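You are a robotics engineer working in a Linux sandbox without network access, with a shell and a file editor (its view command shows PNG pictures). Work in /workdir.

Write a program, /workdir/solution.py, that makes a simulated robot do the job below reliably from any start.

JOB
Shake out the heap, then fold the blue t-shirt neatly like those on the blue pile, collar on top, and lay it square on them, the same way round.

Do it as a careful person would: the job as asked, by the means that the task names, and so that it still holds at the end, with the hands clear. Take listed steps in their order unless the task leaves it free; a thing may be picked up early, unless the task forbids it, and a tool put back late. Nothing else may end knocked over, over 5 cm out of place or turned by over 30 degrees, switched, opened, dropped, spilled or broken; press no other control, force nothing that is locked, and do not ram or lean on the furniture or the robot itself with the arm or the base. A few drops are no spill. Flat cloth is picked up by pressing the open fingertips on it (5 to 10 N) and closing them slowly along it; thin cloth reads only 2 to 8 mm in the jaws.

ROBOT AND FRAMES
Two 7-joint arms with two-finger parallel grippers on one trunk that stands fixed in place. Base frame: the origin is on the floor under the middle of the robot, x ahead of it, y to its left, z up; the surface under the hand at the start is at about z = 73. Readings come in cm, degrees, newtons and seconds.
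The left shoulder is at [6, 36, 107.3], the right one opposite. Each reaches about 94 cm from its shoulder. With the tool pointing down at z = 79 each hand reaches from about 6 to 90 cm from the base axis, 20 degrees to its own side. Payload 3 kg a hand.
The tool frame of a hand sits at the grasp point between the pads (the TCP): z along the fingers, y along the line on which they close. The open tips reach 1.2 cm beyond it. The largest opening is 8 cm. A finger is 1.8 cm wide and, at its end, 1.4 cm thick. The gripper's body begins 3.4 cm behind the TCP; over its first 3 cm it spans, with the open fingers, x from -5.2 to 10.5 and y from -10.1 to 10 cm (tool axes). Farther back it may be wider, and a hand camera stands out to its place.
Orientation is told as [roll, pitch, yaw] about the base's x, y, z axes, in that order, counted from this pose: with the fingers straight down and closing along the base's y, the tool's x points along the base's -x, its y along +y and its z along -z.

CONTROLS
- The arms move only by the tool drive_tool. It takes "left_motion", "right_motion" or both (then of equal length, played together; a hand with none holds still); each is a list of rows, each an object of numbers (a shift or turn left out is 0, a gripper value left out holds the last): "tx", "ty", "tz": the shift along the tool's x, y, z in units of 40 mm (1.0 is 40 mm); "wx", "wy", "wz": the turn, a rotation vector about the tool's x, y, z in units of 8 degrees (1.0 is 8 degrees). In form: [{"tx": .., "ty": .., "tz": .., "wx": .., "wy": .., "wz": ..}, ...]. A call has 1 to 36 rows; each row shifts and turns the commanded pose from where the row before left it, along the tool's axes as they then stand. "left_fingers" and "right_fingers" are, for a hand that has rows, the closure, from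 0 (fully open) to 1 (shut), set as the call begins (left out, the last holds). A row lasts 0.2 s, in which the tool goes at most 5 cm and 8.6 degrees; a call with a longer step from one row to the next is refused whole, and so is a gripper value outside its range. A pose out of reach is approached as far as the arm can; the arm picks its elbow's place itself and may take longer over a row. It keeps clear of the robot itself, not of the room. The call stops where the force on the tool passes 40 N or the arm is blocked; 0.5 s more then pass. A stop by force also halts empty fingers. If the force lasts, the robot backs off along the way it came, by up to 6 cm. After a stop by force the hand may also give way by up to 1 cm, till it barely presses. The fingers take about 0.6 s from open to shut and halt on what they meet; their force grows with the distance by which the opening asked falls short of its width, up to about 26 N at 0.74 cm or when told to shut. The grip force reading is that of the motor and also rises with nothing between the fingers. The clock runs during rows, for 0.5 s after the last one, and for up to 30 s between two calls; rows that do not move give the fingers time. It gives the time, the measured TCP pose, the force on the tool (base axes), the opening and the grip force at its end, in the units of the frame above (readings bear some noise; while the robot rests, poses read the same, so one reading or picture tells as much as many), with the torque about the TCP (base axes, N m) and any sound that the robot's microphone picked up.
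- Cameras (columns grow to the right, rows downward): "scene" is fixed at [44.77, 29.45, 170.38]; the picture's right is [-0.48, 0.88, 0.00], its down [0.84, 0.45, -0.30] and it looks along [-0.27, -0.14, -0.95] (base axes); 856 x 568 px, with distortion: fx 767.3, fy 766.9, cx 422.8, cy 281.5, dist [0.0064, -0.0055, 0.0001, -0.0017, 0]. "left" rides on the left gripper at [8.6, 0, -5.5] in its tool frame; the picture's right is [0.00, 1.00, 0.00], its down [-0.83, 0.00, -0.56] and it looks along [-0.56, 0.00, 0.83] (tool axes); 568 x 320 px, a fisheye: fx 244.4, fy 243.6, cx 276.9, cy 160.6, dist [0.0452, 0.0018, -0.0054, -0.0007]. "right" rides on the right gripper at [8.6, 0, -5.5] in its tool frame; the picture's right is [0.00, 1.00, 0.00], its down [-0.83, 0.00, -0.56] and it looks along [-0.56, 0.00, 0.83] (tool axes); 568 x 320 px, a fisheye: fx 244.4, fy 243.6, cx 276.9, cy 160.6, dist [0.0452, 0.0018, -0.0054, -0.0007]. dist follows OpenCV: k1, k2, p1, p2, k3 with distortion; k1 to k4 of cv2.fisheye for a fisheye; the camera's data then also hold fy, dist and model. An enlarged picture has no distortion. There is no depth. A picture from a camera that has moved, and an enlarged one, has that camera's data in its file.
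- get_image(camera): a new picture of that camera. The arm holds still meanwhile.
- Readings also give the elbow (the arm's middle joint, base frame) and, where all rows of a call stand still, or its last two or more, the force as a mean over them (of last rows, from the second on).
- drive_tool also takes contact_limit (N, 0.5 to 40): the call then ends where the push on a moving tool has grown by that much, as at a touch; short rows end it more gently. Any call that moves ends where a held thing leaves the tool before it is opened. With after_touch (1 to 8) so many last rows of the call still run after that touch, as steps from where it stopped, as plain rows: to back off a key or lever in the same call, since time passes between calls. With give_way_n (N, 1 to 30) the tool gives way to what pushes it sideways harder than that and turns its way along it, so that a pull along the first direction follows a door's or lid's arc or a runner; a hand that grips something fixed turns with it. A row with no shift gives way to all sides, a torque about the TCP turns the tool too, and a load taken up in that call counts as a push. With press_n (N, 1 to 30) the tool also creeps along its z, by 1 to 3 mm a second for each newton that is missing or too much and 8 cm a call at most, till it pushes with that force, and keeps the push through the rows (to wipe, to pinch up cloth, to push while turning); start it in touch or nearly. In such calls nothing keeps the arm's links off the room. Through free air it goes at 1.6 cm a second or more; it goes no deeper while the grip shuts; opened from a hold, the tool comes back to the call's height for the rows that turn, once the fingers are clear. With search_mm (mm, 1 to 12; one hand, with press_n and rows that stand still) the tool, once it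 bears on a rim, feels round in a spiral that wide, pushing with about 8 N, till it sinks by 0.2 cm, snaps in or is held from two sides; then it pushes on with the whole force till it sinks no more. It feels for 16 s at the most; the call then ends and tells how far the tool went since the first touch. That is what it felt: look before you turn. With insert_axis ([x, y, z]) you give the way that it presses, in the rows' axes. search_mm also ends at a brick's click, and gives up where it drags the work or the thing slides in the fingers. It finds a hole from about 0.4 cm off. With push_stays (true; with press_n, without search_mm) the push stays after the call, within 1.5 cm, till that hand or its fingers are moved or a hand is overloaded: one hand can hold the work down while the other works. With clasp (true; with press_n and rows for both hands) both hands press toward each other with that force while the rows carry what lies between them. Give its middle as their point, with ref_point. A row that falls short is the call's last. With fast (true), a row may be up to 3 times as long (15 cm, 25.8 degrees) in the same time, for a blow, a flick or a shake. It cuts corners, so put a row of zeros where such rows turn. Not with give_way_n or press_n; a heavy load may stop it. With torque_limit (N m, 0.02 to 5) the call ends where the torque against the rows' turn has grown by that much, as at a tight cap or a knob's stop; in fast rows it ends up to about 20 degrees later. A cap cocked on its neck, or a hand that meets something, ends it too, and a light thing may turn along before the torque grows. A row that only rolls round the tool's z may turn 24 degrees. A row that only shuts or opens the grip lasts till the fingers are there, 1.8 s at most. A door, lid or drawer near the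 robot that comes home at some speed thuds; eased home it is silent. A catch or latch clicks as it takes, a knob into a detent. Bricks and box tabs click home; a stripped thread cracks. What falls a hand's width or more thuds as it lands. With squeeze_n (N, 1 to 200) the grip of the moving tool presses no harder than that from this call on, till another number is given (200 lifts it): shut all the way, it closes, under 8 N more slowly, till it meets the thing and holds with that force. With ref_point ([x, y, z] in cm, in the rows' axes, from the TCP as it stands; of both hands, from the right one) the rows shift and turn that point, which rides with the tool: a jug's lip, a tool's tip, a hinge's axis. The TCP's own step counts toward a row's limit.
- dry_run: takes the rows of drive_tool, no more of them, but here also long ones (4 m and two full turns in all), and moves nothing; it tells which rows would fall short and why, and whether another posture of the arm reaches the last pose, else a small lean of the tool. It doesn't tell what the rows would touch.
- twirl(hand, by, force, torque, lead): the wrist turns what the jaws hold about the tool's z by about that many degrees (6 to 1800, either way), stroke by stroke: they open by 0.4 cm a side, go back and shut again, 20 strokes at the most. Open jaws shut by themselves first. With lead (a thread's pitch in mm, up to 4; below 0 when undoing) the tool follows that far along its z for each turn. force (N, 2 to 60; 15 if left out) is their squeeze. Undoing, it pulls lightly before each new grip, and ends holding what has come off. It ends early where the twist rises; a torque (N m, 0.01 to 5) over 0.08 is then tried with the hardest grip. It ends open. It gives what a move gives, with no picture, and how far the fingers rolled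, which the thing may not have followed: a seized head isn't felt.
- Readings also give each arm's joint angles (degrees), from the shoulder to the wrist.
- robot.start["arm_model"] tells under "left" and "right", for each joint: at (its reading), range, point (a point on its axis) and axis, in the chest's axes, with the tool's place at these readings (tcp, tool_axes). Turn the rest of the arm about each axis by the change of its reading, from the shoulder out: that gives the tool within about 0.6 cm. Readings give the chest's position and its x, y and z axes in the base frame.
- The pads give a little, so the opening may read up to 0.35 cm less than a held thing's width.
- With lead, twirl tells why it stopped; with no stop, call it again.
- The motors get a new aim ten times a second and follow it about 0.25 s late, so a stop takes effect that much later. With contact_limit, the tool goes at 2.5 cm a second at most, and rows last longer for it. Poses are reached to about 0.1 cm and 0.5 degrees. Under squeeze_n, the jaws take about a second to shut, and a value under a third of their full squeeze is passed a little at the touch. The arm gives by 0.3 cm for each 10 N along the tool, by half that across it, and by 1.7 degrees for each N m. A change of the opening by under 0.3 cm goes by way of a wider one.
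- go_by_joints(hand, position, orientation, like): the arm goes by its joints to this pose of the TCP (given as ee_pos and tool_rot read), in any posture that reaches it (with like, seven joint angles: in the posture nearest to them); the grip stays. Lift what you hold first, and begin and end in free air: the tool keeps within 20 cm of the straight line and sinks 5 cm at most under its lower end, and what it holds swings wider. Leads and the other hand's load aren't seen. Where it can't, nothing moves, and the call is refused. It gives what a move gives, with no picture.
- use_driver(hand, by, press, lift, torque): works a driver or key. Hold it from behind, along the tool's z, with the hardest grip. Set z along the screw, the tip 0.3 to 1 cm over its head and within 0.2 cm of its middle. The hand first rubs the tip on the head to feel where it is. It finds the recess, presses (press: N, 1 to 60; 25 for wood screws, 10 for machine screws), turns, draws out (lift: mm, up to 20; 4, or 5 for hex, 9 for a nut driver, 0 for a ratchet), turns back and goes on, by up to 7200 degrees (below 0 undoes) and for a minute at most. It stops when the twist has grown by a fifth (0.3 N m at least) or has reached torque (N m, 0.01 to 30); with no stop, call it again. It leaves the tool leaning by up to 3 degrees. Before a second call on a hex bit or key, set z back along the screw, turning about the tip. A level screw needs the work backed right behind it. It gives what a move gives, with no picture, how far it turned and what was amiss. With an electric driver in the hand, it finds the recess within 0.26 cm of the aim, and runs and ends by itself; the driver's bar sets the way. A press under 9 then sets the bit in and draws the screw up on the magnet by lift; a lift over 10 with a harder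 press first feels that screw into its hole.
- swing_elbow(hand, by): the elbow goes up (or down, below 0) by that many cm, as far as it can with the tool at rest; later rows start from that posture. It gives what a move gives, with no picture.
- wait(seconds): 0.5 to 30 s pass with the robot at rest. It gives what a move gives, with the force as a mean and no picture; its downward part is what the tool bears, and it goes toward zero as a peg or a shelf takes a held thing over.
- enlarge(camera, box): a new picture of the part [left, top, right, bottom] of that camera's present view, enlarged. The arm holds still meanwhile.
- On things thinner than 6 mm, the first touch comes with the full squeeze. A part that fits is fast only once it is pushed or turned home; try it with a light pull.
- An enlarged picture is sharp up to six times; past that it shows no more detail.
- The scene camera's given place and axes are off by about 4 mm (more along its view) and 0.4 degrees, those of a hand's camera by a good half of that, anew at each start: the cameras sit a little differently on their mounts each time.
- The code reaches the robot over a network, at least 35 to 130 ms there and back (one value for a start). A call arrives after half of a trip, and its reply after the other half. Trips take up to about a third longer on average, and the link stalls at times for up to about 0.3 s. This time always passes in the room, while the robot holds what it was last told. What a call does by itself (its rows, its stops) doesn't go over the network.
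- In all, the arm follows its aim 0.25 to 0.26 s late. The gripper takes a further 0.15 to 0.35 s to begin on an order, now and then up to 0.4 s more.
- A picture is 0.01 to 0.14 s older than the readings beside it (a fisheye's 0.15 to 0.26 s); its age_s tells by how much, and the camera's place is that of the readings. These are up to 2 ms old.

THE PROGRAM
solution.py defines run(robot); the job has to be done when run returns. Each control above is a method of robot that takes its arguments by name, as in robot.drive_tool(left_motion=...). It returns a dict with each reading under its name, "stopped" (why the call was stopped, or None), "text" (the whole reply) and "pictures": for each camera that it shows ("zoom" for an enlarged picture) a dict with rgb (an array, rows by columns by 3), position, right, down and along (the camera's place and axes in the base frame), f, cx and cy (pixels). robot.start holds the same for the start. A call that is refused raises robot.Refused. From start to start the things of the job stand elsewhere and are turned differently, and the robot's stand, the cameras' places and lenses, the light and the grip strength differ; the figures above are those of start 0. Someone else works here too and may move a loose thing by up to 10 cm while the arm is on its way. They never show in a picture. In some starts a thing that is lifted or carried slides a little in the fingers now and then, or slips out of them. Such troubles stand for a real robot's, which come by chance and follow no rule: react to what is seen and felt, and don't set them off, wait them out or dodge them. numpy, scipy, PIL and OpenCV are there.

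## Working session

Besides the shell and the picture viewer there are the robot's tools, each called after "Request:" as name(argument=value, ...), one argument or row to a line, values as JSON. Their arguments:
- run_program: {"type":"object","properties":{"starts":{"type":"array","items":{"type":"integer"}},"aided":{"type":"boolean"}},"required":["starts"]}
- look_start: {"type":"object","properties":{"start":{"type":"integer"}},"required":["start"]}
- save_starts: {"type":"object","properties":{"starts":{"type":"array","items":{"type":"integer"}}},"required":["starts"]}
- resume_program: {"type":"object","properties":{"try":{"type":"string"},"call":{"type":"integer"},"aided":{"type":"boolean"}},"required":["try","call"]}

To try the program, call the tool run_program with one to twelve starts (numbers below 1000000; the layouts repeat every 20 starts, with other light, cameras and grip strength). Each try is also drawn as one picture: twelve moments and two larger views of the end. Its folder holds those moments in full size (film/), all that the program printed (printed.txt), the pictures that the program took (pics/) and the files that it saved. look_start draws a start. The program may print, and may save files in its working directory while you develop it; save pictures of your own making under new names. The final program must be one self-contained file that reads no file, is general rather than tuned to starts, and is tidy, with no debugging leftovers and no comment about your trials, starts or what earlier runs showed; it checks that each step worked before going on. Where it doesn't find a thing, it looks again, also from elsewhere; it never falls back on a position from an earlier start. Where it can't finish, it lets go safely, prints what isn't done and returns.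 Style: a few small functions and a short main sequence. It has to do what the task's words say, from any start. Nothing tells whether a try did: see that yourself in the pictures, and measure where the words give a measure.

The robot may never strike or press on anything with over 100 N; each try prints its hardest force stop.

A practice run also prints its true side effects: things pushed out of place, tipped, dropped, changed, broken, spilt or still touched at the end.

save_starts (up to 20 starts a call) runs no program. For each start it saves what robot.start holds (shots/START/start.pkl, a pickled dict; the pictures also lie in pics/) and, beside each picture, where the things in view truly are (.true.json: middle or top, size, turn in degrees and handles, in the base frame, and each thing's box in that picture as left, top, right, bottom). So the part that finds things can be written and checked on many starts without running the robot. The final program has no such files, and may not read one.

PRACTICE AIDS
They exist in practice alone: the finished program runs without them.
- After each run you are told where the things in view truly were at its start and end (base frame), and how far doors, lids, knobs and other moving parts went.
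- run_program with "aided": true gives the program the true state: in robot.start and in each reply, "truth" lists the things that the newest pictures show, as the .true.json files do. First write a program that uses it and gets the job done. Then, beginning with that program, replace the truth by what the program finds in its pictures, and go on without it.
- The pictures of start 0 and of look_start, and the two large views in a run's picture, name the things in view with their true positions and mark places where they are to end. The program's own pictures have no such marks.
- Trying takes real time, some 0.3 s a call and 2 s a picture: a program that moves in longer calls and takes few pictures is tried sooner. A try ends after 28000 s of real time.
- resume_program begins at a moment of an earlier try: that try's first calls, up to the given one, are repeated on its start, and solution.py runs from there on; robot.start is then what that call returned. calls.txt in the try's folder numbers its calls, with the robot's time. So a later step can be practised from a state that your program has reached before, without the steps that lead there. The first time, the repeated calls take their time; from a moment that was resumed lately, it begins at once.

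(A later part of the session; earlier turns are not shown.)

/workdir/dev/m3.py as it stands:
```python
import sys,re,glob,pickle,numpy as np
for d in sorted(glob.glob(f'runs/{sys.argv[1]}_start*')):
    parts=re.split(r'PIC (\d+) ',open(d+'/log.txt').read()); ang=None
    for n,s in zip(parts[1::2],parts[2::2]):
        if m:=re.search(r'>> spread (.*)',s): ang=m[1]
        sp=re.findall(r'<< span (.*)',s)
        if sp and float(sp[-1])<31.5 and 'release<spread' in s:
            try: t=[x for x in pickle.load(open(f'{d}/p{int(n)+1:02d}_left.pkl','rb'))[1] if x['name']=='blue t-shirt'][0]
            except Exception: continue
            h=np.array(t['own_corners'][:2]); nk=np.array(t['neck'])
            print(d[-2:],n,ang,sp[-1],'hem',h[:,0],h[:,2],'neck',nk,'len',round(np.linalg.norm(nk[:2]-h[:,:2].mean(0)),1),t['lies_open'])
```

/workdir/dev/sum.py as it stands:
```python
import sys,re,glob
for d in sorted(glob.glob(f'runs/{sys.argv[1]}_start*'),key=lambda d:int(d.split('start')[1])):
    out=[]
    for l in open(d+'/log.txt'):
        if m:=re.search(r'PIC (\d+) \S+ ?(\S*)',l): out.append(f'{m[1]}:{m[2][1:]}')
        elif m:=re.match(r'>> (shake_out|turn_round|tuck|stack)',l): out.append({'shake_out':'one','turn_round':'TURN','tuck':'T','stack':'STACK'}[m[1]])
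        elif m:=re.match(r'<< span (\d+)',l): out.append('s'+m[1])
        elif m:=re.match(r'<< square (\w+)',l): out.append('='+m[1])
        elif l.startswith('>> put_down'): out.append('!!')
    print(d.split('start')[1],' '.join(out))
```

Request:
run_program(
  starts=[76,77,78,79,80,81,82,83,84,85,86,87],
  aided=true,
)

```text
start 76: the program ran to its end; ended at 366 s after 173 calls; force stops 0; side effects: none; picture: runs/029_start76/film.png
truly, at the start (base frame, cm): blue t-shirt middle [35.0, 28.0, 76.5], its own corners (two of the hem, then the upper outer ends) [[35.7, 32.2, 73.1], [37.7, 27.1, 73.2], [35.7, 17.0, 73.2], [29.3, 31.8, 73.1]], the middle of its top edge [35.2, 26.0, 79.5], 18% lying open; folded blue t-shirt middle [42.3, -3.3, 76.1], turned -94.0 degrees; folded blue t-shirt middle [43.3, -3.4, 74.0], turned -97.0 degrees; brass hasp pin middle [48.1, 67.0, 73.9], turned -90.0 degrees
truly, at the end (base frame, cm): blue t-shirt middle [41.5, -2.8, 78.7], its own corners (two of the hem, then the upper outer ends) [[50.3, 1.4, 80.5], [50.2, -9.1, 78.2], [46.8, 2.8, 80.3], [44.8, -7.1, 79.2]], the middle of its top edge [51.3, -3.3, 78.5], 23% lying open; folded blue t-shirt middle [42.3, -3.3, 76.1], turned -94.0 degrees; folded blue t-shirt middle [43.3, -3.4, 74.0], turned -97.0 degrees
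truly, parts that move: cedar case lid turns from 0 (shut) to 100 (open) degrees: 100 at the start, 100 to 100 on the way, 100 at the end

start 77: the program ran to its end; ended at 383 s after 185 calls; force stops 0; side effects: none; picture: runs/029_start77/film.png
truly, at the start (base frame, cm): blue t-shirt middle [35.0, 26.0, 76.5], its own corners (two of the hem, then the upper outer ends) [[34.3, 21.8, 73.1], [32.3, 26.9, 73.2], [34.3, 37.0, 73.2], [40.7, 22.2, 73.1]], the middle of its top edge [34.8, 28.0, 79.5], 18% lying open; folded blue t-shirt middle [46.1, 3.4, 76.1], turned -64.0 degrees; folded blue t-shirt middle [46.8, 3.9, 74.0], turned -66.0 degrees; brass hasp pin middle [48.1, 67.0, 73.9], turned -90.0 degrees; cedar flag case middle [46.0, 81.8, 75.5], turned -90.0 degrees
truly, at the end (base frame, cm): blue t-shirt middle [45.6, 3.6, 78.6], its own corners (two of the hem, then the upper outer ends) [[51.4, 14.0, 78.1], [56.6, 0.2, 78.6], [49.0, 8.5, 78.8], [53.5, 3.6, 80.1]], the middle of its top edge [54.6, 7.2, 77.3], 28% lying open; folded blue t-shirt middle [46.1, 3.4, 76.1], turned -64.0 degrees; folded blue t-shirt middle [46.8, 3.9, 74.0], turned -66.0 degrees
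truly, parts that move: cedar case lid turns from 0 (shut) to 100 (open) degrees: 100 at the start, 100 to 100 on the way, 100 at the end

start 78: the program ran to its end; ended at 436 s after 208 calls; force stops 0; side effects: none; picture: runs/029_start78/film.png
truly, at the start (base frame, cm): blue t-shirt middle [35.0, 26.0, 76.5], its own corners (two of the hem, then the upper outer ends) [[34.3, 21.8, 73.1], [32.3, 26.9, 73.2], [34.3, 37.0, 73.2], [40.7, 22.2, 73.1]], the middle of its top edge [34.8, 28.0, 79.5], 18% lying open; folded blue t-shirt middle [44.4, 3.5, 76.1], turned -69.0 degrees; folded blue t-shirt middle [45.2, 4.4, 74.0], turned -71.0 degrees; brass hasp pin middle [48.1, 67.0, 73.9], turned -90.0 degrees
truly, at the end (base frame, cm): blue t-shirt middle [40.8, 38.7, 73.9], its own corners (two of the hem, then the upper outer ends) [[61.5, 50.7, 73.9], [57.1, 20.7, 74.2], [26.9, 20.2, 73.8], [31.0, 60.4, 74.8]], the middle of its top edge [42.5, 39.3, 73.6], 62% lying open; folded blue t-shirt middle [44.4, 3.5, 76.1], turned -69.0 degrees; folded blue t-shirt middle [45.2, 4.4, 74.0], turned -71.0 degrees
truly, parts that move: cedar case lid turns from 0 (shut) to 100 (open) degrees: 100 at the start, 100 to 100 on the way, 100 at the end

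start 79: the program ran to its end; ended at 438 s after 212 calls; force stops 0; side effects: none; picture: runs/029_start79/film.png
truly, at the start (base frame, cm): blue t-shirt middle [35.0, 28.1, 76.5], its own corners (two of the hem, then the upper outer ends) [[35.7, 32.2, 73.1], [37.6, 27.1, 73.2], [35.7, 17.0, 73.2], [29.2, 31.9, 73.1]], the middle of its top edge [35.2, 26.0, 79.5], 18% lying open; folded blue t-shirt middle [51.2, -1.5, 76.1], turned -110.0 degrees; folded blue t-shirt middle [52.1, -1.2, 74.0], turned -112.0 degrees; brass hasp pin middle [48.1, 67.0, 73.9], turned -90.0 degrees
truly, at the end (base frame, cm): blue t-shirt middle [50.4, -0.8, 78.6], its own corners (two of the hem, then the upper outer ends) [[61.6, -1.0, 77.4], [52.5, -10.9, 78.9], [52.9, -3.6, 78.9], [53.6, -2.7, 79.6]], the middle of its top edge [59.7, -4.3, 77.6], 26% lying open; folded blue t-shirt middle [51.2, -1.5, 76.1], turned -110.0 degrees; folded blue t-shirt middle [52.1, -1.2, 74.0], turned -112.0 degrees
truly, parts that move: cedar case lid turns from 0 (shut) to 100 (open) degrees: 100 at the start, 100 to 100 on the way, 100 at the end

start 80: the program ran to its end; ended at 441 s after 204 calls; force stops 0; side effects: none; picture: runs/029_start80/film.png
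truly, at the start (base frame, cm): blue t-shirt middle [35.0, 26.0, 76.5], its own corners (two of the hem, then the upper outer ends) [[34.3, 21.8, 73.1], [32.3, 26.9, 73.2], [34.3, 37.0, 73.2], [40.7, 22.2, 73.1]], the middle of its top edge [34.8, 28.0, 79.5], 18% lying open; brass hasp pin middle [48.1, 67.0, 73.9], turned -90.0 degrees; folded blue t-shirt middle [45.0, -0.4, 76.1], turned -70.0 degrees; folded blue t-shirt middle [45.8, 0.6, 74.0], turned -73.0 degrees; cedar flag case middle [46.0, 81.8, 75.5], turned -90.0 degrees; blue star banner middle [82.9, 24.8, 75.1], its own corners [[81.7, 33.5, 73.1], [74.0, 24.7, 73.9], [91.1, 19.5, 73.1], [81.6, 32.8, 74.2]], 25% lying open
truly, at the end (base frame, cm): blue t-shirt middle [42.4, 39.5, 73.5], its own corners (two of the hem, then the upper outer ends) [[32.9, 53.9, 73.6], [26.2, 24.0, 73.7], [51.5, 15.2, 73.2], [53.8, 60.0, 73.6]], the middle of its top edge [61.4, 39.1, 73.2], 82% lying open; folded blue t-shirt middle [45.0, -0.4, 76.1], turned -70.0 degrees; folded blue t-shirt middle [45.8, 0.6, 74.0], turned -73.0 degrees
truly, parts that move: cedar case lid turns from 0 (shut) to 100 (open) degrees: 100 at the start, 100 to 100 on the way, 100 at the end
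setback: the shirt does not come to lie flat

start 81: the program ran to its end; ended at 454 s after 214 calls; force stops 0; side effects: none; picture: runs/029_start81/film.png
truly, at the start (base frame, cm): blue t-shirt middle [35.0, 28.0, 76.5], its own corners (two of the hem, then the upper outer ends) [[35.7, 32.2, 73.1], [37.7, 27.1, 73.2], [35.7, 17.0, 73.2], [29.3, 31.8, 73.1]], the middle of its top edge [35.2, 26.0, 79.5], 18% lying open; folded blue t-shirt middle [47.2, 5.3, 76.1], turned -93.0 degrees; folded blue t-shirt middle [48.2, 5.3, 74.0], turned -96.0 degrees; brass hasp pin middle [48.1, 67.0, 73.9], turned -90.0 degrees; cedar flag case middle [46.0, 81.8, 75.5], turned -90.0 degrees
truly, at the end (base frame, cm): blue t-shirt middle [40.5, 38.2, 73.9], its own corners (two of the hem, then the upper outer ends) [[59.2, 48.9, 73.2], [56.4, 20.9, 73.3], [26.1, 19.6, 74.2], [28.7, 58.6, 75.7]], the middle of its top edge [40.1, 39.2, 73.6], 65% lying open; folded blue t-shirt middle [47.2, 5.3, 76.1], turned -93.0 degrees; folded blue t-shirt middle [48.2, 5.3, 74.0], turned -96.0 degrees
truly, parts that move: cedar case lid turns from 0 (shut) to 100 (open) degrees: 100 at the start, 100 to 100 on the way, 100 at the end

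start 82: the program ran to its end; ended at 435 s after 205 calls; force stops 0; side effects: none; picture: runs/029_start82/film.png
truly, at the start (base frame, cm): blue t-shirt middle [35.0, 28.1, 76.5], its own corners (two of the hem, then the upper outer ends) [[35.7, 32.2, 73.1], [37.6, 27.1, 73.2], [35.7, 17.0, 73.2], [29.2, 31.8, 73.1]], the middle of its top edge [35.2, 26.0, 79.5], 18% lying open; folded blue t-shirt middle [48.4, 3.7, 76.1], turned -99.0 degrees; folded blue t-shirt middle [49.4, 3.4, 74.0], turned -102.0 degrees; brass hasp pin middle [48.1, 67.0, 73.9], turned -90.0 degrees
truly, at the end (base frame, cm): blue t-shirt middle [39.9, 36.6, 73.9], its own corners (two of the hem, then the upper outer ends) [[60.0, 48.3, 73.7], [56.6, 18.5, 73.2], [25.6, 17.7, 74.6], [30.4, 59.8, 73.6]], the middle of its top edge [41.0, 37.3, 73.6], 63% lying open; folded blue t-shirt middle [48.4, 3.7, 76.1], turned -99.0 degrees; folded blue t-shirt middle [49.4, 3.4, 74.0], turned -102.0 degrees
truly, parts that move: cedar case lid turns from 0 (shut) to 100 (open) degrees: 100 at the start, 100 to 100 on the way, 100 at the end

start 83: the program ran to its end; ended at 435 s after 209 calls; force stops 0; side effects: none; picture: runs/029_start83/film.png
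truly, at the start (base frame, cm): blue t-shirt middle [35.0, 26.0, 76.5], its own corners (two of the hem, then the upper outer ends) [[34.3, 21.8, 73.1], [32.3, 26.9, 73.2], [34.3, 37.0, 73.2], [40.7, 22.2, 73.1]], the middle of its top edge [34.7, 28.0, 79.5], 18% lying open; folded blue t-shirt middle [46.9, -1.6, 76.1], turned -88.0 degrees; folded blue t-shirt middle [47.9, -1.2, 74.0], turned -91.0 degrees; brass hasp pin middle [48.1, 67.0, 73.9], turned -90.0 degrees; cedar flag case middle [46.0, 81.8, 75.5], turned -90.0 degrees; cedar case lid middle [45.9, 99.5, 91.3], turned to 100.0 degrees (shut 0.0, open 100.0)
truly, at the end (base frame, cm): blue t-shirt middle [37.0, 37.5, 73.7], its own corners (two of the hem, then the upper outer ends) [[52.4, 19.2, 73.2], [57.7, 48.9, 73.2], [32.3, 60.4, 73.1], [24.8, 15.3, 73.7]], the middle of its top edge [39.3, 36.3, 73.7], 68% lying open; folded blue t-shirt middle [46.9, -1.6, 76.1], turned -88.0 degrees; folded blue t-shirt middle [47.9, -1.2, 74.0], turned -91.0 degrees
truly, parts that move: cedar case lid turns from 0 (shut) to 100 (open) degrees: 100 at the start, 100 to 100 on the way, 100 at the end
setback: the shirt does not come to lie flat

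start 84: the program ran to its end; ended at 335 s after 155 calls; force stops 0; side effects: none; picture: runs/029_start84/film.png
truly, at the start (base frame, cm): blue t-shirt middle [35.0, 26.0, 76.5], its own corners (two of the hem, then the upper outer ends) [[34.3, 21.8, 73.1], [32.3, 26.9, 73.2], [34.3, 37.0, 73.2], [40.7, 22.2, 73.1]], the middle of its top edge [34.8, 28.0, 79.5], 18% lying open; folded blue t-shirt middle [54.0, -2.8, 76.1], turned -88.0 degrees; folded blue t-shirt middle [55.0, -2.3, 74.0], turned -91.0 degrees; brass hasp pin middle [48.1, 67.0, 73.9], turned -90.0 degrees
truly, at the end (base frame, cm): blue t-shirt middle [53.1, -3.0, 78.6], its own corners (two of the hem, then the upper outer ends) [[63.0, 1.3, 78.3], [62.0, -5.0, 78.8], [59.6, 0.8, 78.5], [56.6, -5.3, 78.8]], the middle of its top edge [63.7, -2.1, 77.3], 26% lying open; folded blue t-shirt middle [54.0, -2.8, 76.1], turned -88.0 degrees; folded blue t-shirt middle [55.0, -2.3, 74.0], turned -91.0 degrees
truly, parts that move: cedar case lid turns from 0 (shut) to 100 (open) degrees: 100 at the start, 100 to 100 on the way, 100 at the end

start 85: the program ran to its end; ended at 503 s after 244 calls; force stops 0; side effects: none; picture: runs/029_start85/film.png
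truly, at the start (base frame, cm): blue t-shirt middle [34.6, 25.3, 76.3], its own corners (two of the hem, then the upper outer ends) [[42.6, 26.2, 73.1], [35.5, 25.1, 73.1], [29.8, 35.2, 73.1], [40.2, 18.1, 73.1]], the middle of its top edge [26.1, 27.7, 73.5], 20% lying open; folded blue t-shirt middle [43.6, -0.3, 76.1], turned -70.0 degrees; folded blue t-shirt middle [44.5, 0.6, 74.0], turned -73.0 degrees; brass hasp pin middle [48.1, 67.0, 73.9], turned -90.0 degrees
truly, at the end (base frame, cm): blue t-shirt middle [42.8, -0.1, 78.5], its own corners (two of the hem, then the upper outer ends) [[51.1, 8.3, 77.6], [53.4, -2.5, 78.9], [46.8, 2.5, 77.7], [48.3, -0.6, 79.0]], the middle of its top edge [51.5, 4.2, 77.7], 28% lying open; folded blue t-shirt middle [43.6, -0.3, 76.1], turned -70.0 degrees; folded blue t-shirt middle [44.5, 0.6, 74.0], turned -73.0 degrees
truly, parts that move: cedar case lid turns from 0 (shut) to 100 (open) degrees: 100 at the start, 100 to 100 on the way, 100 at the end

start 86: the program ran to its end; ended at 439 s after 208 calls; force stops 0; side effects: none; picture: runs/029_start86/film.png
truly, at the start (base frame, cm): blue t-shirt middle [35.0, 26.0, 76.5], its own corners (two of the hem, then the upper outer ends) [[34.3, 21.8, 73.1], [32.3, 26.9, 73.2], [34.3, 37.0, 73.2], [40.7, 22.2, 73.1]], the middle of its top edge [34.7, 28.0, 79.5], 18% lying open; brass hasp pin middle [48.1, 67.0, 73.9], turned -90.0 degrees; folded blue t-shirt middle [52.0, -1.6, 76.1], turned -64.0 degrees; folded blue t-shirt middle [52.7, -1.0, 74.0], turned -67.0 degrees; cedar flag case middle [46.0, 81.8, 75.5], turned -90.0 degrees
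truly, at the end (base frame, cm): blue t-shirt middle [29.2, 38.9, 74.9], its own corners (two of the hem, then the upper outer ends) [[27.1, 21.1, 73.5], [36.9, 24.2, 73.2], [38.3, 35.5, 73.9], [33.4, 43.9, 73.9]], the middle of its top edge [28.6, 50.7, 76.9], 28% lying open; folded blue t-shirt middle [52.0, -1.5, 76.1], turned -64.0 degrees; folded blue t-shirt middle [52.7, -1.0, 74.0], turned -67.0 degrees
truly, parts that move: cedar case lid turns from 0 (shut) to 100 (open) degrees: 100 at the start, 100 to 100 on the way, 100 at the end

start 87: the program ran to its end; ended at 439 s after 215 calls; force stops 0; side effects: none; picture: runs/029_start87/film.png
truly, at the start (base frame, cm): blue t-shirt middle [34.6, 25.3, 76.3], its own corners (two of the hem, then the upper outer ends) [[42.6, 26.2, 73.1], [35.5, 25.1, 73.1], [29.8, 35.2, 73.1], [40.2, 18.1, 73.1]], the middle of its top edge [26.1, 27.7, 73.5], 20% lying open; folded blue t-shirt middle [41.2, 0.3, 76.1], turned -102.0 degrees; folded blue t-shirt middle [42.2, 0.1, 74.0], turned -104.0 degrees; brass hasp pin middle [48.1, 67.0, 73.9], turned -90.0 degrees; cedar flag case middle [46.0, 81.8, 75.5], turned -90.0 degrees
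truly, at the end (base frame, cm): blue t-shirt middle [38.2, 37.5, 73.8], its own corners (two of the hem, then the upper outer ends) [[47.7, 31.4, 74.5], [26.4, 17.2, 75.7], [53.3, 23.4, 73.3], [30.6, 59.3, 75.3]], the middle of its top edge [49.7, 48.3, 73.2], 57% lying open; folded blue t-shirt middle [41.2, 0.3, 76.1], turned -102.0 degrees; folded blue t-shirt middle [42.2, 0.1, 74.0], turned -104.0 degrees
truly, parts that move: cedar case lid turns from 0 (shut) to 100 (open) degrees: 100 at the start, 100 to 100 on the way, 100 at the end
setback: the sides do not lie straight
```

```bash
cd /workdir; python dev/sum.py 029; python dev/m3.py 029; grep -h 'SETBACK\|REFUSED' runs/029*/log.txt; grep '>> stack\|<< square' runs/029*/log.txt; grep -h -o 'dry/.*' runs/029*/log.txt | cut -c1-140 | head -30
```

```text
76 1:.18 one 2:.39 s50 3:.51 s44 4:.64 s28 5:.92 s42 6:.68 s28 7:.87 s29 TURN 8:.51 s28 9:.9 T 10:.68 T 11:.43 STACK 12:.23 =True
77 1:.18 one 2:.4 s50 3:.53 s49 4:.62 s27 5:.89 s28 TURN 6:.5 s29 7:.66 s49 8:.63 s28 9:.87 T 10:.69 T 11:.68 T 12:.46 STACK 13:.28 =True
78 1:.18 one 2:.41 s51 3:.31 s42 4:.69 s27 TURN 5:.5 s28 6:.91 T 7:.72 T 8:.44 STACK 9:.24 =True 10:.24 one 11:.42 s46 12:.4 s34 13:.86 s50 14:.57 s47 15:.62
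79 1:.18 one 2:.42 s47 3:.48 s44 4:.66 s26 5:.83 s43 6:.66 s27 7:.93 s47 8:.65 s28 9:.94 s27 TURN 10:.51 s28 11:.93 T 12:.7 T 13:.46 STACK 14:.26 =True
80 1:.18 one 2:.49 s45 3:.64 s27 4:.95 one 5:.49 s44 6:.64 s27 7:.93 s48 8:.64 s28 9:.93 s28 TURN 10:.54 s31 11:.62 s31 12:.79 !! 13:.79 s30 14:.82
81 1:.18 one 2:.33 s35 3:.53 s44 4:.57 s47 5:.63 s28 6:.94 T 7:.71 T 8:.48 STACK 9:.25 =True 10:.25 one 11:.39 s46 12:.52 s35 13:.84 s50 14:.55 s46 15:.65
82 1:.18 one 2:.34 s35 3:.64 s45 4:.57 s46 5:.62 s29 6:.92 T 7:.71 T 8:.48 STACK 9:.27 =True 10:.27 one 11:.4 s47 12:.49 s34 13:.9 s51 14:.57 s47 15:.63
83 1:.18 one 2:.4 s49 3:.54 s46 4:.66 s27 5:.91 s48 6:.66 s47 7:.66 s27 8:.94 s46 9:.69 s27 10:.95 s47 11:.68 !! 12:.68 s27 13:.91 s46 14:.68
84 1:.18 one 2:.48 s49 3:.66 s36 4:.82 s31 5:.91 s48 6:.76 s28 TURN 7:.52 s28 8:.91 T 9:.71 T 10:.46 STACK 11:.26 =True
85 1:.2 one 2:.41 s45 3:.7 s46 4:.64 s28 5:.94 T 6:.73 T 7:.48 STACK 8:.26 =True 9:.26 one 10:.47 s45 11:.43 s35 12:.92 s51 13:.56 s48 14:.65 s28 15:.96 T 16:.76 T 17:.51 STACK 18:.28 =True
86 1:.18 one 2:.48 s44 3:.65 s28 4:.97 s26 TURN 5:.58 s28 6:.91 T 7:.67 T 8:.45 STACK 9:.26 =True 10:.26 one 11:.36 s46 12:.53 s38 13:.4 s44 14:.31 s37 15:.28
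87 1:.2 one 2:.42 s43 3:.7 s46 4:.64 s29 5:.91 T 6:.66 T 7:.41 !! 8:.41 s41 9:.58 s47 10:.39 s37 11:.36 s29 12:.53 s44 13:.5 s40 14:.6 s47 15:.57
76 4  28.2 hem [24.2 28.6] [74.9 73.9] neck [67.6 35.6 73.2] len 41.3 0.92
76 6  28.4 hem [26.1 27.6] [74.4 74.8] neck [66.8 36.9 73.2] len 40.0 0.87
76 8  28.5 hem [28.4 23.5] [75.5 75.1] neck [65.4 32.5 73.2] len 40.4 0.9
77 4  27.0 hem [25.  28.7] [74.8 74.3] neck [67.  38.6 73.5] len 40.2 0.89
77 6  29.7 hem [28.2 23.1] [73.2 73.3] neck [52.1 46.5 73.2] len 27.1 0.66
77 8  28.5 hem [28.4 25.6] [75.5 74.1] neck [64.3 33.9 73.2] len 38.0 0.87
78 5  28.5 hem [27.2 24.5] [74.7 73.6] neck [67.8 36.3 73.4] len 42.1 0.91
79 4  26.8 hem [26.7 29.4] [74.6 74.5] neck [67.7 36.6 73.2] len 39.7 0.83
79 6  27.7 hem [24.6 28.8] [75.  74.1] neck [67.2 36.4 73.2] len 40.6 0.93
79 8  28.1 hem [24.2 28. ] [74.4 75. ] neck [66.6 37.4 73.2] len 40.5 0.94
79 10  28.2 hem [26.1 25.5] [73.9 75.3] neck [64.8 31.  73.2] len 40.0 0.93
80 3  27.7 hem [23.9 26.5] [74.9 73.7] neck [66.9 34.9 73.2] len 41.9 0.95
80 6  27.8 hem [23.7 27.5] [75.3 74.6] neck [67.2 36.5 73.3] len 41.8 0.93
80 8  28.3 hem [24.8 26.2] [75.2 74.8] neck [66.5 37.3 73.3] len 41.0 0.93
80 10  31.2 hem [30.7 29.3] [74.6 75.2] neck [51.7 46.8 73.2] len 22.8 0.62
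80 11  31.3 hem [52.6 23.5] [73.2 73.3] neck [51.2 51.6 73.3] len 31.1 0.79
80 13  30.2 hem [32.9 26.2] [73.6 73.7] neck [61.4 39.1 73.2] len 31.9 0.82
81 5  28.9 hem [28. 24.] [74.8 73.2] neck [67.  35.2 73.2] len 41.2 0.94
82 5  29.1 hem [28.2 25.1] [74.7 74.4] neck [67.2 35.9 73.3] len 40.7 0.92
83 4  27.6 hem [24.8 29.8] [75. 74.] neck [66.1 38.5 73.2] len 38.8 0.91
83 7  27.6 hem [24.5 27.3] [75.  74.8] neck [67.1 35.1 73.2] len 41.3 0.94
83 9  27.4 hem [24.6 27.1] [74.1 74.8] neck [67.7 37.6 73.2] len 41.9 0.95
83 12  27.8 hem [25.3 28.5] [74.5 74.6] neck [67.8 36.  73.4] len 40.9 0.91
84 7  28.7 hem [27.3 22.6] [74.1 73.5] neck [65.8 32.9 73.3] len 41.3 0.91
85 4  28.6 hem [28.7 24.9] [74.2 75.1] neck [66.8 31.9 73.2] len 40.6 0.94
85 14  28.6 hem [27.4 24.5] [75.1 74. ] neck [66.8 36.6 73.2] len 40.9 0.96
86 3  28.3 hem [26.4 27.6] [74.5 74.8] neck [67.8 38.9 73.2] len 40.8 0.97
86 5  28.4 hem [26.8 23.7] [73.2 74.2] neck [67.2 34.7 73.2] len 42.3 0.91
87 4  29.5 hem [27.1 24.8] [74.5 74.7] neck [66.7 34.1 73.3] len 40.9 0.91
87 11  29.9 hem [55.2 55.7] [73.5 73.2] neck [30.4 47.7 74.8] len 27.9 0.53
#164 [glance<look] REFUSED go_by_joints it found no way there; nothing moved
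<< SETBACK in lay_flat the shirt does not come to lie flat
#48 [glance<look] REFUSED go_by_joints it found no way there; nothing moved
<< SETBACK in lay_flat the shirt does not come to lie flat
#105 [glance<look] REFUSED go_by_joints it found no way there; nothing moved
runs/029_start76/log.txt:>> stack (15.2, 2.0, 0)
runs/029_start76/log.txt:<< square True
runs/029_start77/log.txt:>> stack (16.4, 2.0, -1.5)
runs/029_start77/log.txt:<< square True
runs/029_start78/log.txt:>> stack (15.2, 2.0, -1.5)
runs/029_start78/log.txt:<< square True
runs/029_start79/log.txt:>> stack (15.2, 1.4, -1.5)
runs/029_start79/log.txt:<< square True
runs/029_start81/log.txt:>> stack (16.4, 1.4, 0)
runs/029_start81/log.txt:<< square True
runs/029_start82/log.txt:>> stack (16.4, 2.0, 0)
runs/029_start82/log.txt:<< square True
runs/029_start84/log.txt:>> stack (15.2, 2.0, 0)
runs/029_start84/log.txt:<< square True
runs/029_start85/log.txt:>> stack (16.4, 2.0, -1.5)
runs/029_start85/log.txt:<< square True
runs/029_start85/log.txt:>> stack (16.4, 1.4, -1.5)
runs/029_start85/log.txt:<< square True
runs/029_start86/log.txt:>> stack (15.2, 2.0, 0)
runs/029_start86/log.txt:<< square True
dry/17 left hand would fall short: row 5, 6 (row 5: joint 4 at its end (1 is at the shoulder); short by 6.1 cm and 5.0 degrees; another post
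dry/11 left hand would fall short: row 7 (row 7: the arm would meet the other arm; short by 5.0 cm and 5.0 degrees; another posture of the a
dry/17 left hand would fall short: row 5, 6 (row 5: joint 4 at its end (1 is at the shoulder); short by 6.0 cm and 5.0 degrees; another post
dry/17 left hand would fall short: row 5, 6 (row 5: joint 4 at its end (1 is at the shoulder); short by 5.8 cm and 5.0 degrees; another post
dry/17 left hand would fall short: row 5, 6 (row 5: joint 4 at its end (1 is at the shoulder); short by 6.1 cm and 4.0 degrees; another post
dry/17 left hand would fall short: row 5, 15 (row 5: joint 4 at its end (1 is at the shoulder); short by 5.3 cm and 5.0 degrees; another pos
dry/17 left hand would fall short: row 5, 6 (row 5: the arm would meet the robot's body; short by 5.9 cm and 6.0 degrees; another posture of
```

```bash
cd /workdir; python dev/m2.py runs/029_start76/p12_left.pkl runs/029_start78/p09_left.pkl runs/029_start79/p14_left.pkl runs/029_start84/p11_left.pkl runs/029_start86/p09_left.pkl runs/029_start77/p13_left.pkl runs/029_start81/p09_left.pkl runs/029_start82/p09_left.pkl runs/029_start85/p{08,18}_left.pkl; for s in 76 78 79 84 86 77 81 82 85; do grep -B2 -A8 '>> stack' runs/029_start$s/log.txt | grep '<<\|>> stack' | tr '\n' ' '; echo; done
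```

```text
029_start76/p12 v [-0.2 21.7] 2:-7.7/8.6 6:-8.0/9.2 10:-8.1/9.3 14:-8.2/10.0 18:-8.3/10.2 21:-6.4/8.9 print [-0.6  0.1] 2.1
    own [[18.9, 5.2], [19.5, -5.2], [15.3, 6.4], [14.0, -3.6], [20.2, 0.6]] centre [10.4  0.4] 81.5
029_start78/p09 v [-1.5 21.3] 2:-8.7/7.9 6:-8.9/8.3 10:-9.2/8.5 14:-10.0/8.5 18:-10.3/8.7 21:-6.3/7.1 print [-2.1  0.8] -1.1
    own [[18.3, 5.3], [19.4, -3.0], [15.7, 4.3], [10.7, 0.2], [19.6, 1.0]] centre [ 9.1 -0.2] 81.0
029_start79/p14 v [-0.4 21.2] 2:-8.1/8.7 6:-8.2/9.0 10:-8.4/9.9 14:-8.7/10.9 18:-9.2/11.4 21:-6.6/7.5 print [-0.6  0.4] 0.1
    own [[20.8, 4.0], [15.6, -8.4], [13.5, -1.4], [13.9, -0.3], [20.1, 0.3]] centre [10.2  0.4] 80.9
029_start84/p11 v [-0.7 21.3] 2:-8.3/8.6 6:-8.7/8.9 10:-9.4/8.9 14:-9.9/9.3 18:-10.4/9.8 21:-6.9/8.5 print [-0.1  0.7] -2.3
    own [[20.3, 3.8], [19.1, -2.5], [16.9, 3.4], [13.7, -2.6], [20.9, 0.4]] centre [10.3 -0.2] 80.9
029_start86/p09 v [ 0.4 22. ] 2:-8.4/8.5 6:-8.6/8.8 10:-8.8/9.0 14:-9.2/9.8 18:-9.7/10.8 21:-9.0/9.5 print [ 0.5 -0.1] -0.9
    own [[21.5, 6.1], [20.1, -2.8], [12.0, -4.4], [14.5, -1.2], [20.9, 0.1]] centre [10.8 -0.1] 81.4
029_start77/p13 v [ 0.2 21.8] 2:-8.4/8.5 6:-9.0/9.0 10:-9.6/9.8 14:-10.0/10.4 18:-10.3/10.6 21:-9.1/9.8 print [0.4 0.4] -2.8
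    own [[20.6, 7.2], [19.2, -7.5], [16.0, 3.3], [17.9, -3.1], [20.5, -0.3]] centre [10.8  0.4] 81.0
029_start81/p09 v [ 0.2 22. ] 2:-8.1/9.3 6:-8.3/9.1 10:-8.4/9.3 14:-9.1/9.9 18:-8.8/10.3 21:-7.9/10.0 print [0.3 0.7] -1.6
    own [[21.6, 6.1], [18.3, -3.2], [16.8, 3.4], [14.1, -2.1], [19.9, 1.3]] centre [10.8  0.7] 81.5
029_start82/p09 v [-0.3 21.5] 2:-8.2/8.7 6:-8.5/8.8 10:-9.1/9.5 14:-9.7/10.1 18:-9.7/10.5 21:-7.6/9.6 print [-0.7  0.5] 0.5
    own [[21.7, 5.5], [19.7, -2.4], [13.9, 0.5], [12.8, -0.6], [20.0, 0.5]] centre [10.3  0.3] 81.0
029_start85/p08 v [-0.9 21.6] 2:-8.3/8.6 6:-8.7/9.0 10:-8.9/9.6 14:-9.0/10.6 18:-9.0/10.9 21:-6.0/7.9 print [-1.6  0.8] 2.7
    own [[20.2, 4.6], [19.0, -3.5], [13.7, 4.4], [13.4, -2.8], [19.1, 1.4]] centre [10.   0.4] 81.1
029_start85/p18 v [-0.3 21.5] 2:-8.8/9.1 6:-9.5/9.5 10:-9.8/10.2 14:-10.2/11.3 18:-10.3/11.9 21:-6.0/8.7 print [-0.3  1.6] -2.3
    own [[21.2, 5.5], [19.7, -5.4], [15.2, 1.5], [15.5, -1.9], [20.2, 1.5]] centre [10.5  0.5] 80.9
<< over -1 0.1 << over 1 1.6 >> stack (15.2, 2.0, 0) << pinched {'l': 0.73, 'r': 0.71} 
<< over -1 0.9 << over 1 0.0 >> stack (15.2, 2.0, -1.5) << pinched {'l': 0.75, 'r': 0.68} 
<< over -1 0.3 << over 1 0.8 >> stack (15.2, 1.4, -1.5) << pinched {'l': 0.76, 'r': 0.71} 
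<< over -1 1.2 << over 1 0.2 >> stack (15.2, 2.0, 0) << pinched {'l': 0.77, 'r': 0.8} 
<< over -1 0.4 << over 1 0.4 >> stack (15.2, 2.0, 0) << pinched {'l': 0.77, 'r': 0.72} 
<< over -1 0.3 << over 1 0.3 >> stack (16.4, 2.0, -1.5) << pinched {'l': 0.71, 'r': 0.79} 
<< over -1 -0.2 << over 1 0.6 >> stack (16.4, 1.4, 0) 
<< over -1 0.7 << over 1 -0.0 >> stack (16.4, 2.0, 0) << pinched {'l': 0.76, 'r': 0.73} 
<< over -1 0.5 << over 1 0.2 >> stack (16.4, 2.0, -1.5) << pinched {'l': 0.83, 'r': 0.79} << over -1 1.8 << over 1 0.1 >> stack (16.4, 1.4, -1.5) << pinched {'l': 0.81, 'r': 0.83} 
```

View /workdir/dev/t.png

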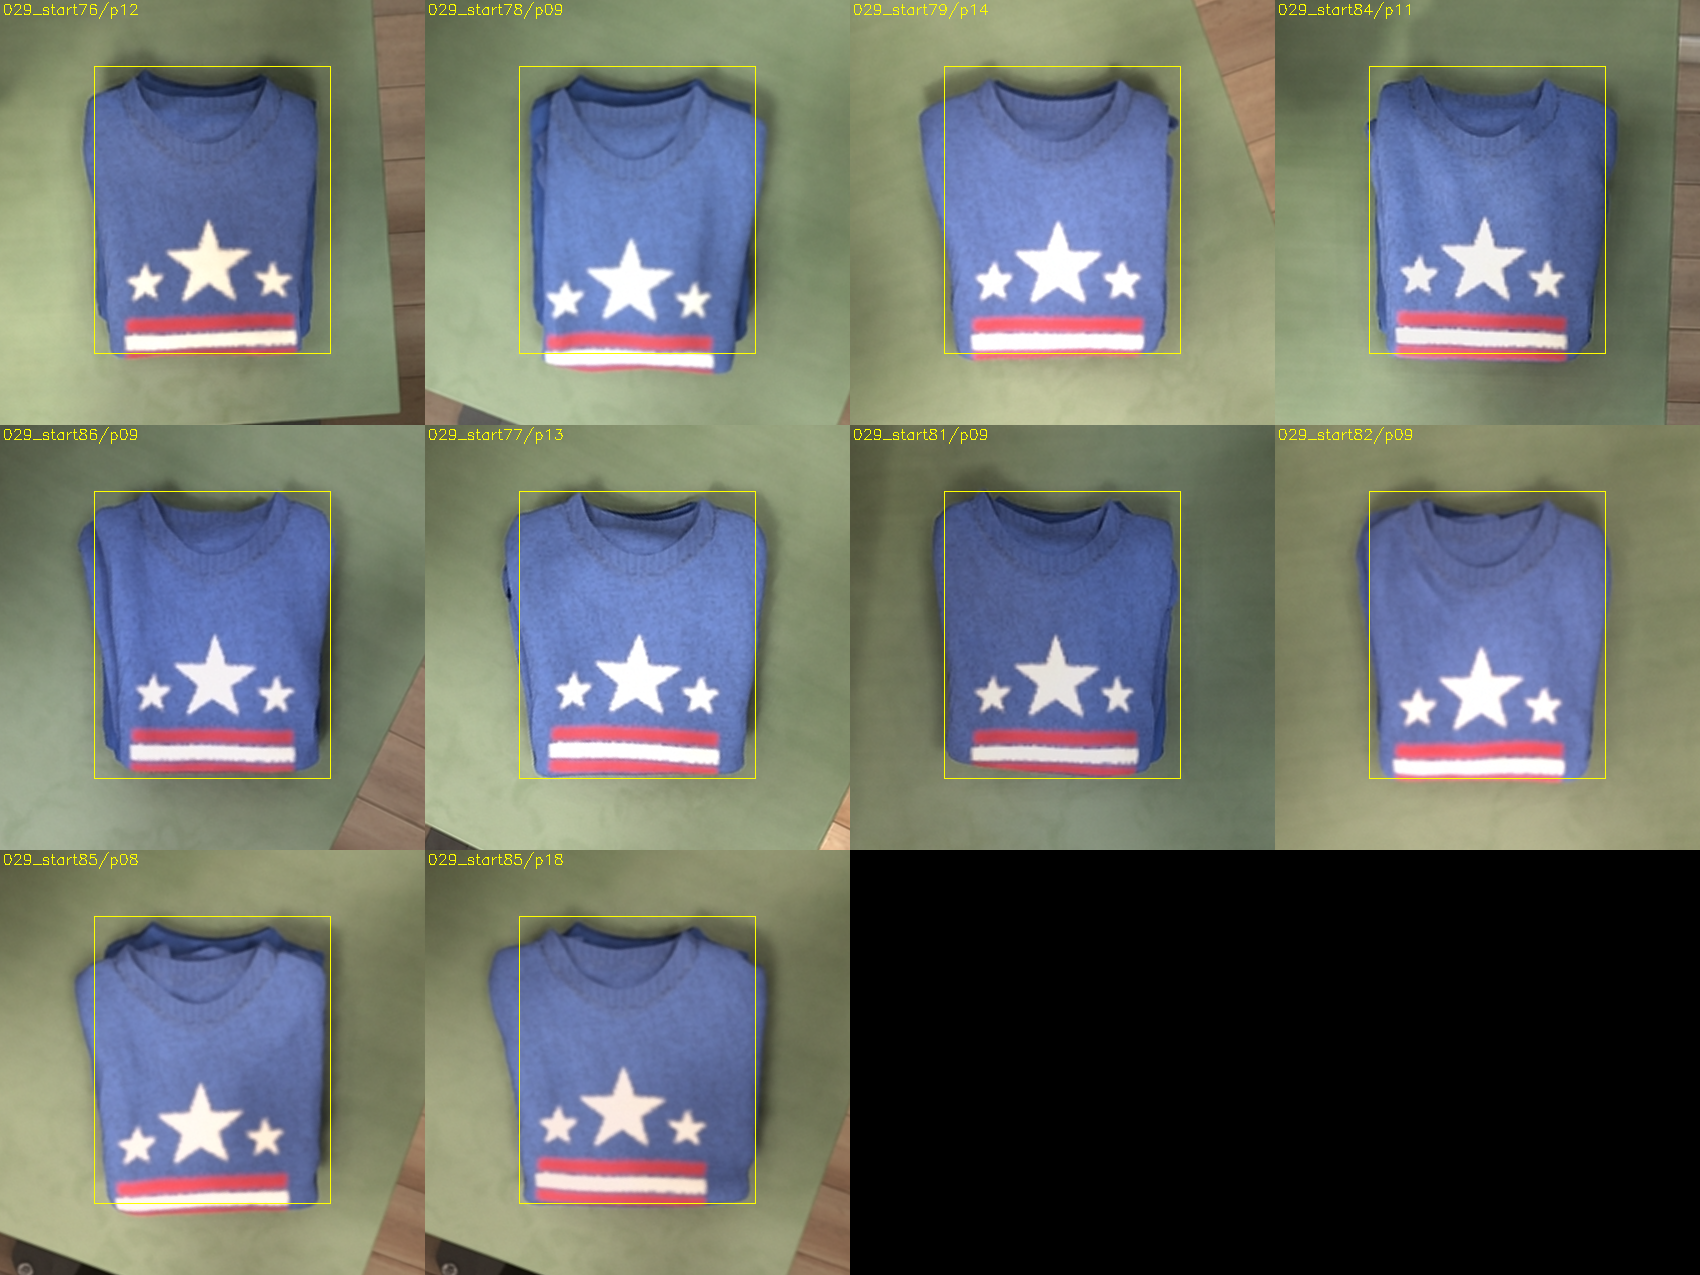

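```bash
cd /workdir; grep -A12 'PIC 5 ' runs/029_start83/log.txt | cut -c1-260 | head -8; grep -A12 'PIC 4 ' runs/029_start80/log.txt | cut -c1-260 | head -6; grep -B4 -A4 REFUSED runs/029*/log.txt | cut -c12-230;  python dev/see.py 8 0.75 runs/029_start83/p{05,06,08,10}_left.pkl runs/029_start76/p05_left.pkl runs/029_start79/p{05,07,09}_left.pkl runs/029_start80/p{04,07,09,10,11,12,13,14}_left.pkl runs/029_start77/p{05,06,07}_left.pkl runs/029_start86/p{11,12,13,14,15}_left.pkl runs/029_start87/p{05,06,07,08,09,10,11,12}_left.pkl runs/029_start78/p{11,12,13}_left.pkl runs/029_start81/p13_left.pkl runs/029_start82/p13_left.pkl runs/029_start85/p12_left.pkl runs/029_start84/p0{4,5}_left.pkl
```

```text
#67 [glance<look] PIC 5 142.7s 0.91 75.2
>> spread 
>> lift_by 
#68 [lift_by<spread] dry/17 left hand would fall short: row 5, 6 (row 5: joint 4 at its end (1 is at the shoulder); short by 6.1 cm and 4.0 degrees; another posture of the arm re
>> lift_by 
>> pinch {'l': [28.4, 53.3, 41.7], 'r': [54.5, 17.1, 195.4]}
#70 [pinch<lift_by] 1103r 148.4s |l [28.5,53.2,74.8] [0,0,42] F[0.4,-0.6,0.7] w3.99 |r [54.3,17.0,74.8] [0,0,-165] F[0.0,0.1,1.0] w3.97
#71 [pinch<lift_by] 1115r 149.7s |l [28.5,53.2,74.6] [0,0,42] F[-1.0,0.2,1.9] w3.99 |r [54.3,17.1,74.6] [0,0,-165] F[-0.5,-0.4,3.5] w3.97
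#50 [glance<look] PIC 4 112.2s 0.95 76.0
>> spread 
>> shake_out 
>> pinch {'l': [58.9, 59.1, -21.4]}
#52 [pinch<shake_out] 873r 116.1s |l [58.8,58.9,74.6] [0,0,-22] F[0.0,-0.2,0.1] w3.97
#53 [pinch<shake_out] 887r 117.4s |l [58.8,59.0,74.5] [0,0,-22] F[-0.6,-1.0,3.5] w3.97
art80/log.txt-#159 [spread<lay_flat] 2446r 348.7s |l [30.3,54.4,75.4] [0,0,-96] F[1.0,-1.4,1.8] w0.5 |r [27.0,23.1,75.6] [0,0,84] F[-0.3,1.8,-0.7] w0.29
art80/log.txt-#160 [release<spread] 2465r 350.5s |l [30.2,54.4,75.4] [0,0,-96] F[-0.6,-0.1,-0.6] w2.21 |r [26.9,23.1,75.5] [0,0,84] F[0.5,0.1,-0.1] w2.16
art80/log.txt-#161 [release<spread] 2475r 351.5s |l [28.3,54.6,75.5] [0,0,-96] F[-0.2,-0.4,1.4] w2.21 |r [24.8,23.3,75.5] [0,0,84] F[-0.1,-0.2,-0.2] w2.16
art80/log.txt-#162 [release<spread] 2487r 353.2s |l [28.4,54.5,90.6] [-2,-2,-96] F[0.6,0.4,-0.4] w2.21 |r [25.0,23.1,90.4] [0,0,84] F[0.0,0.0,-0.2] w2.16
art80/log.txt:#164 [glance<look] REFUSED go_by_joints it found no way there; nothing moved
art80/log.txt-#167 [glance<look] PIC 11 362.4s 0.62 76.3
art80/log.txt->> spread 
art80/log.txt->> lift_by 
art80/log.txt->> pinch {'l': [56.6, 23.1, -182.3], 'r': [28.2, 24.3, -2.3]}

art81/log.txt-#43 [spread<lay_flat] 786r 92.0s |l [30.4,58.5,75.4] [0,0,19] F[0.1,-1.4,0.6] w0.28 |r [26.6,20.5,75.6] [0,0,26] F[-0.1,0.3,0.4] w0.29
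art81/log.txt-#44 [release<spread] 798r 93.2s |l [30.4,58.5,75.4] [0,0,19] F[-0.5,-0.1,-0.1] w2.24 |r [26.6,20.5,75.6] [0,0,26] F[0.4,0.2,-1.0] w2.19
art81/log.txt-#45 [release<spread] 805r 94.2s |l [28.4,58.7,75.6] [0,0,19] F[-0.3,0.4,-0.8] w2.24 |r [24.6,20.7,75.6] [0,0,26] F[-0.3,0.2,-0.2] w2.19
art81/log.txt-#46 [release<spread] 814r 95.7s |l [28.4,58.6,90.5] [0,0,19] F[-0.3,-0.2,0.0] w2.24 |r [24.6,20.7,90.4] [0,0,26] F[0.5,-0.5,0.3] w2.19
art81/log.txt:#48 [glance<look] REFUSED go_by_joints it found no way there; nothing moved
art81/log.txt-#51 [glance<look] PIC 4 104.7s 0.57 77.0
art81/log.txt->> spread 
art81/log.txt->> lift_by 
art81/log.txt->> pinch {'l': [57.6, 49.5, -60.1], 'r': [25.7, 21.3, 112.0]}

art86/log.txt-#101 [tuck<fold_sides] 1577r 221.8s |l [68.4,29.8,75.5] [0,0,-4] F[-0.2,-0.3,0.0] w0.36 |r [28.6,32.6,75.4] [0,0,176] F[0.1,-0.2,0.1] w0.39
art86/log.txt-#102 [release<tuck] 1591r 223.0s |l [68.4,29.8,75.5] [0,0,-4] F[0.8,-0.5,0.0] w2.14 |r [28.6,32.6,75.4] [0,0,176] F[0.0,-0.2,0.8] w2.16
art86/log.txt-#103 [release<tuck] 1601r 224.0s |l [68.8,32.9,75.5] [0,0,-4] F[-0.2,-0.2,0.7] w2.14 |r [28.8,35.6,75.5] [0,0,176] F[0.1,-0.2,0.0] w2.16
art86/log.txt-#104 [release<tuck] 1613r 225.9s |l [68.8,32.7,90.6] [0,0,-4] F[0.3,0.1,0.6] w2.14 |r [28.8,35.9,90.8] [0,0,176] F[-0.5,0.3,0.8] w2.16
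art86/log.txt:#105 [glance<look] REFUSED go_by_joints it found no way there; nothing moved
art86/log.txt-#109 [glance<look] PIC 8 232.7s 0.45 76.3
art86/log.txt-<< over -1 0.4
art86/log.txt-<< over 1 0.4
art86/log.txt->> stack (15.2, 2.0, 0)
```

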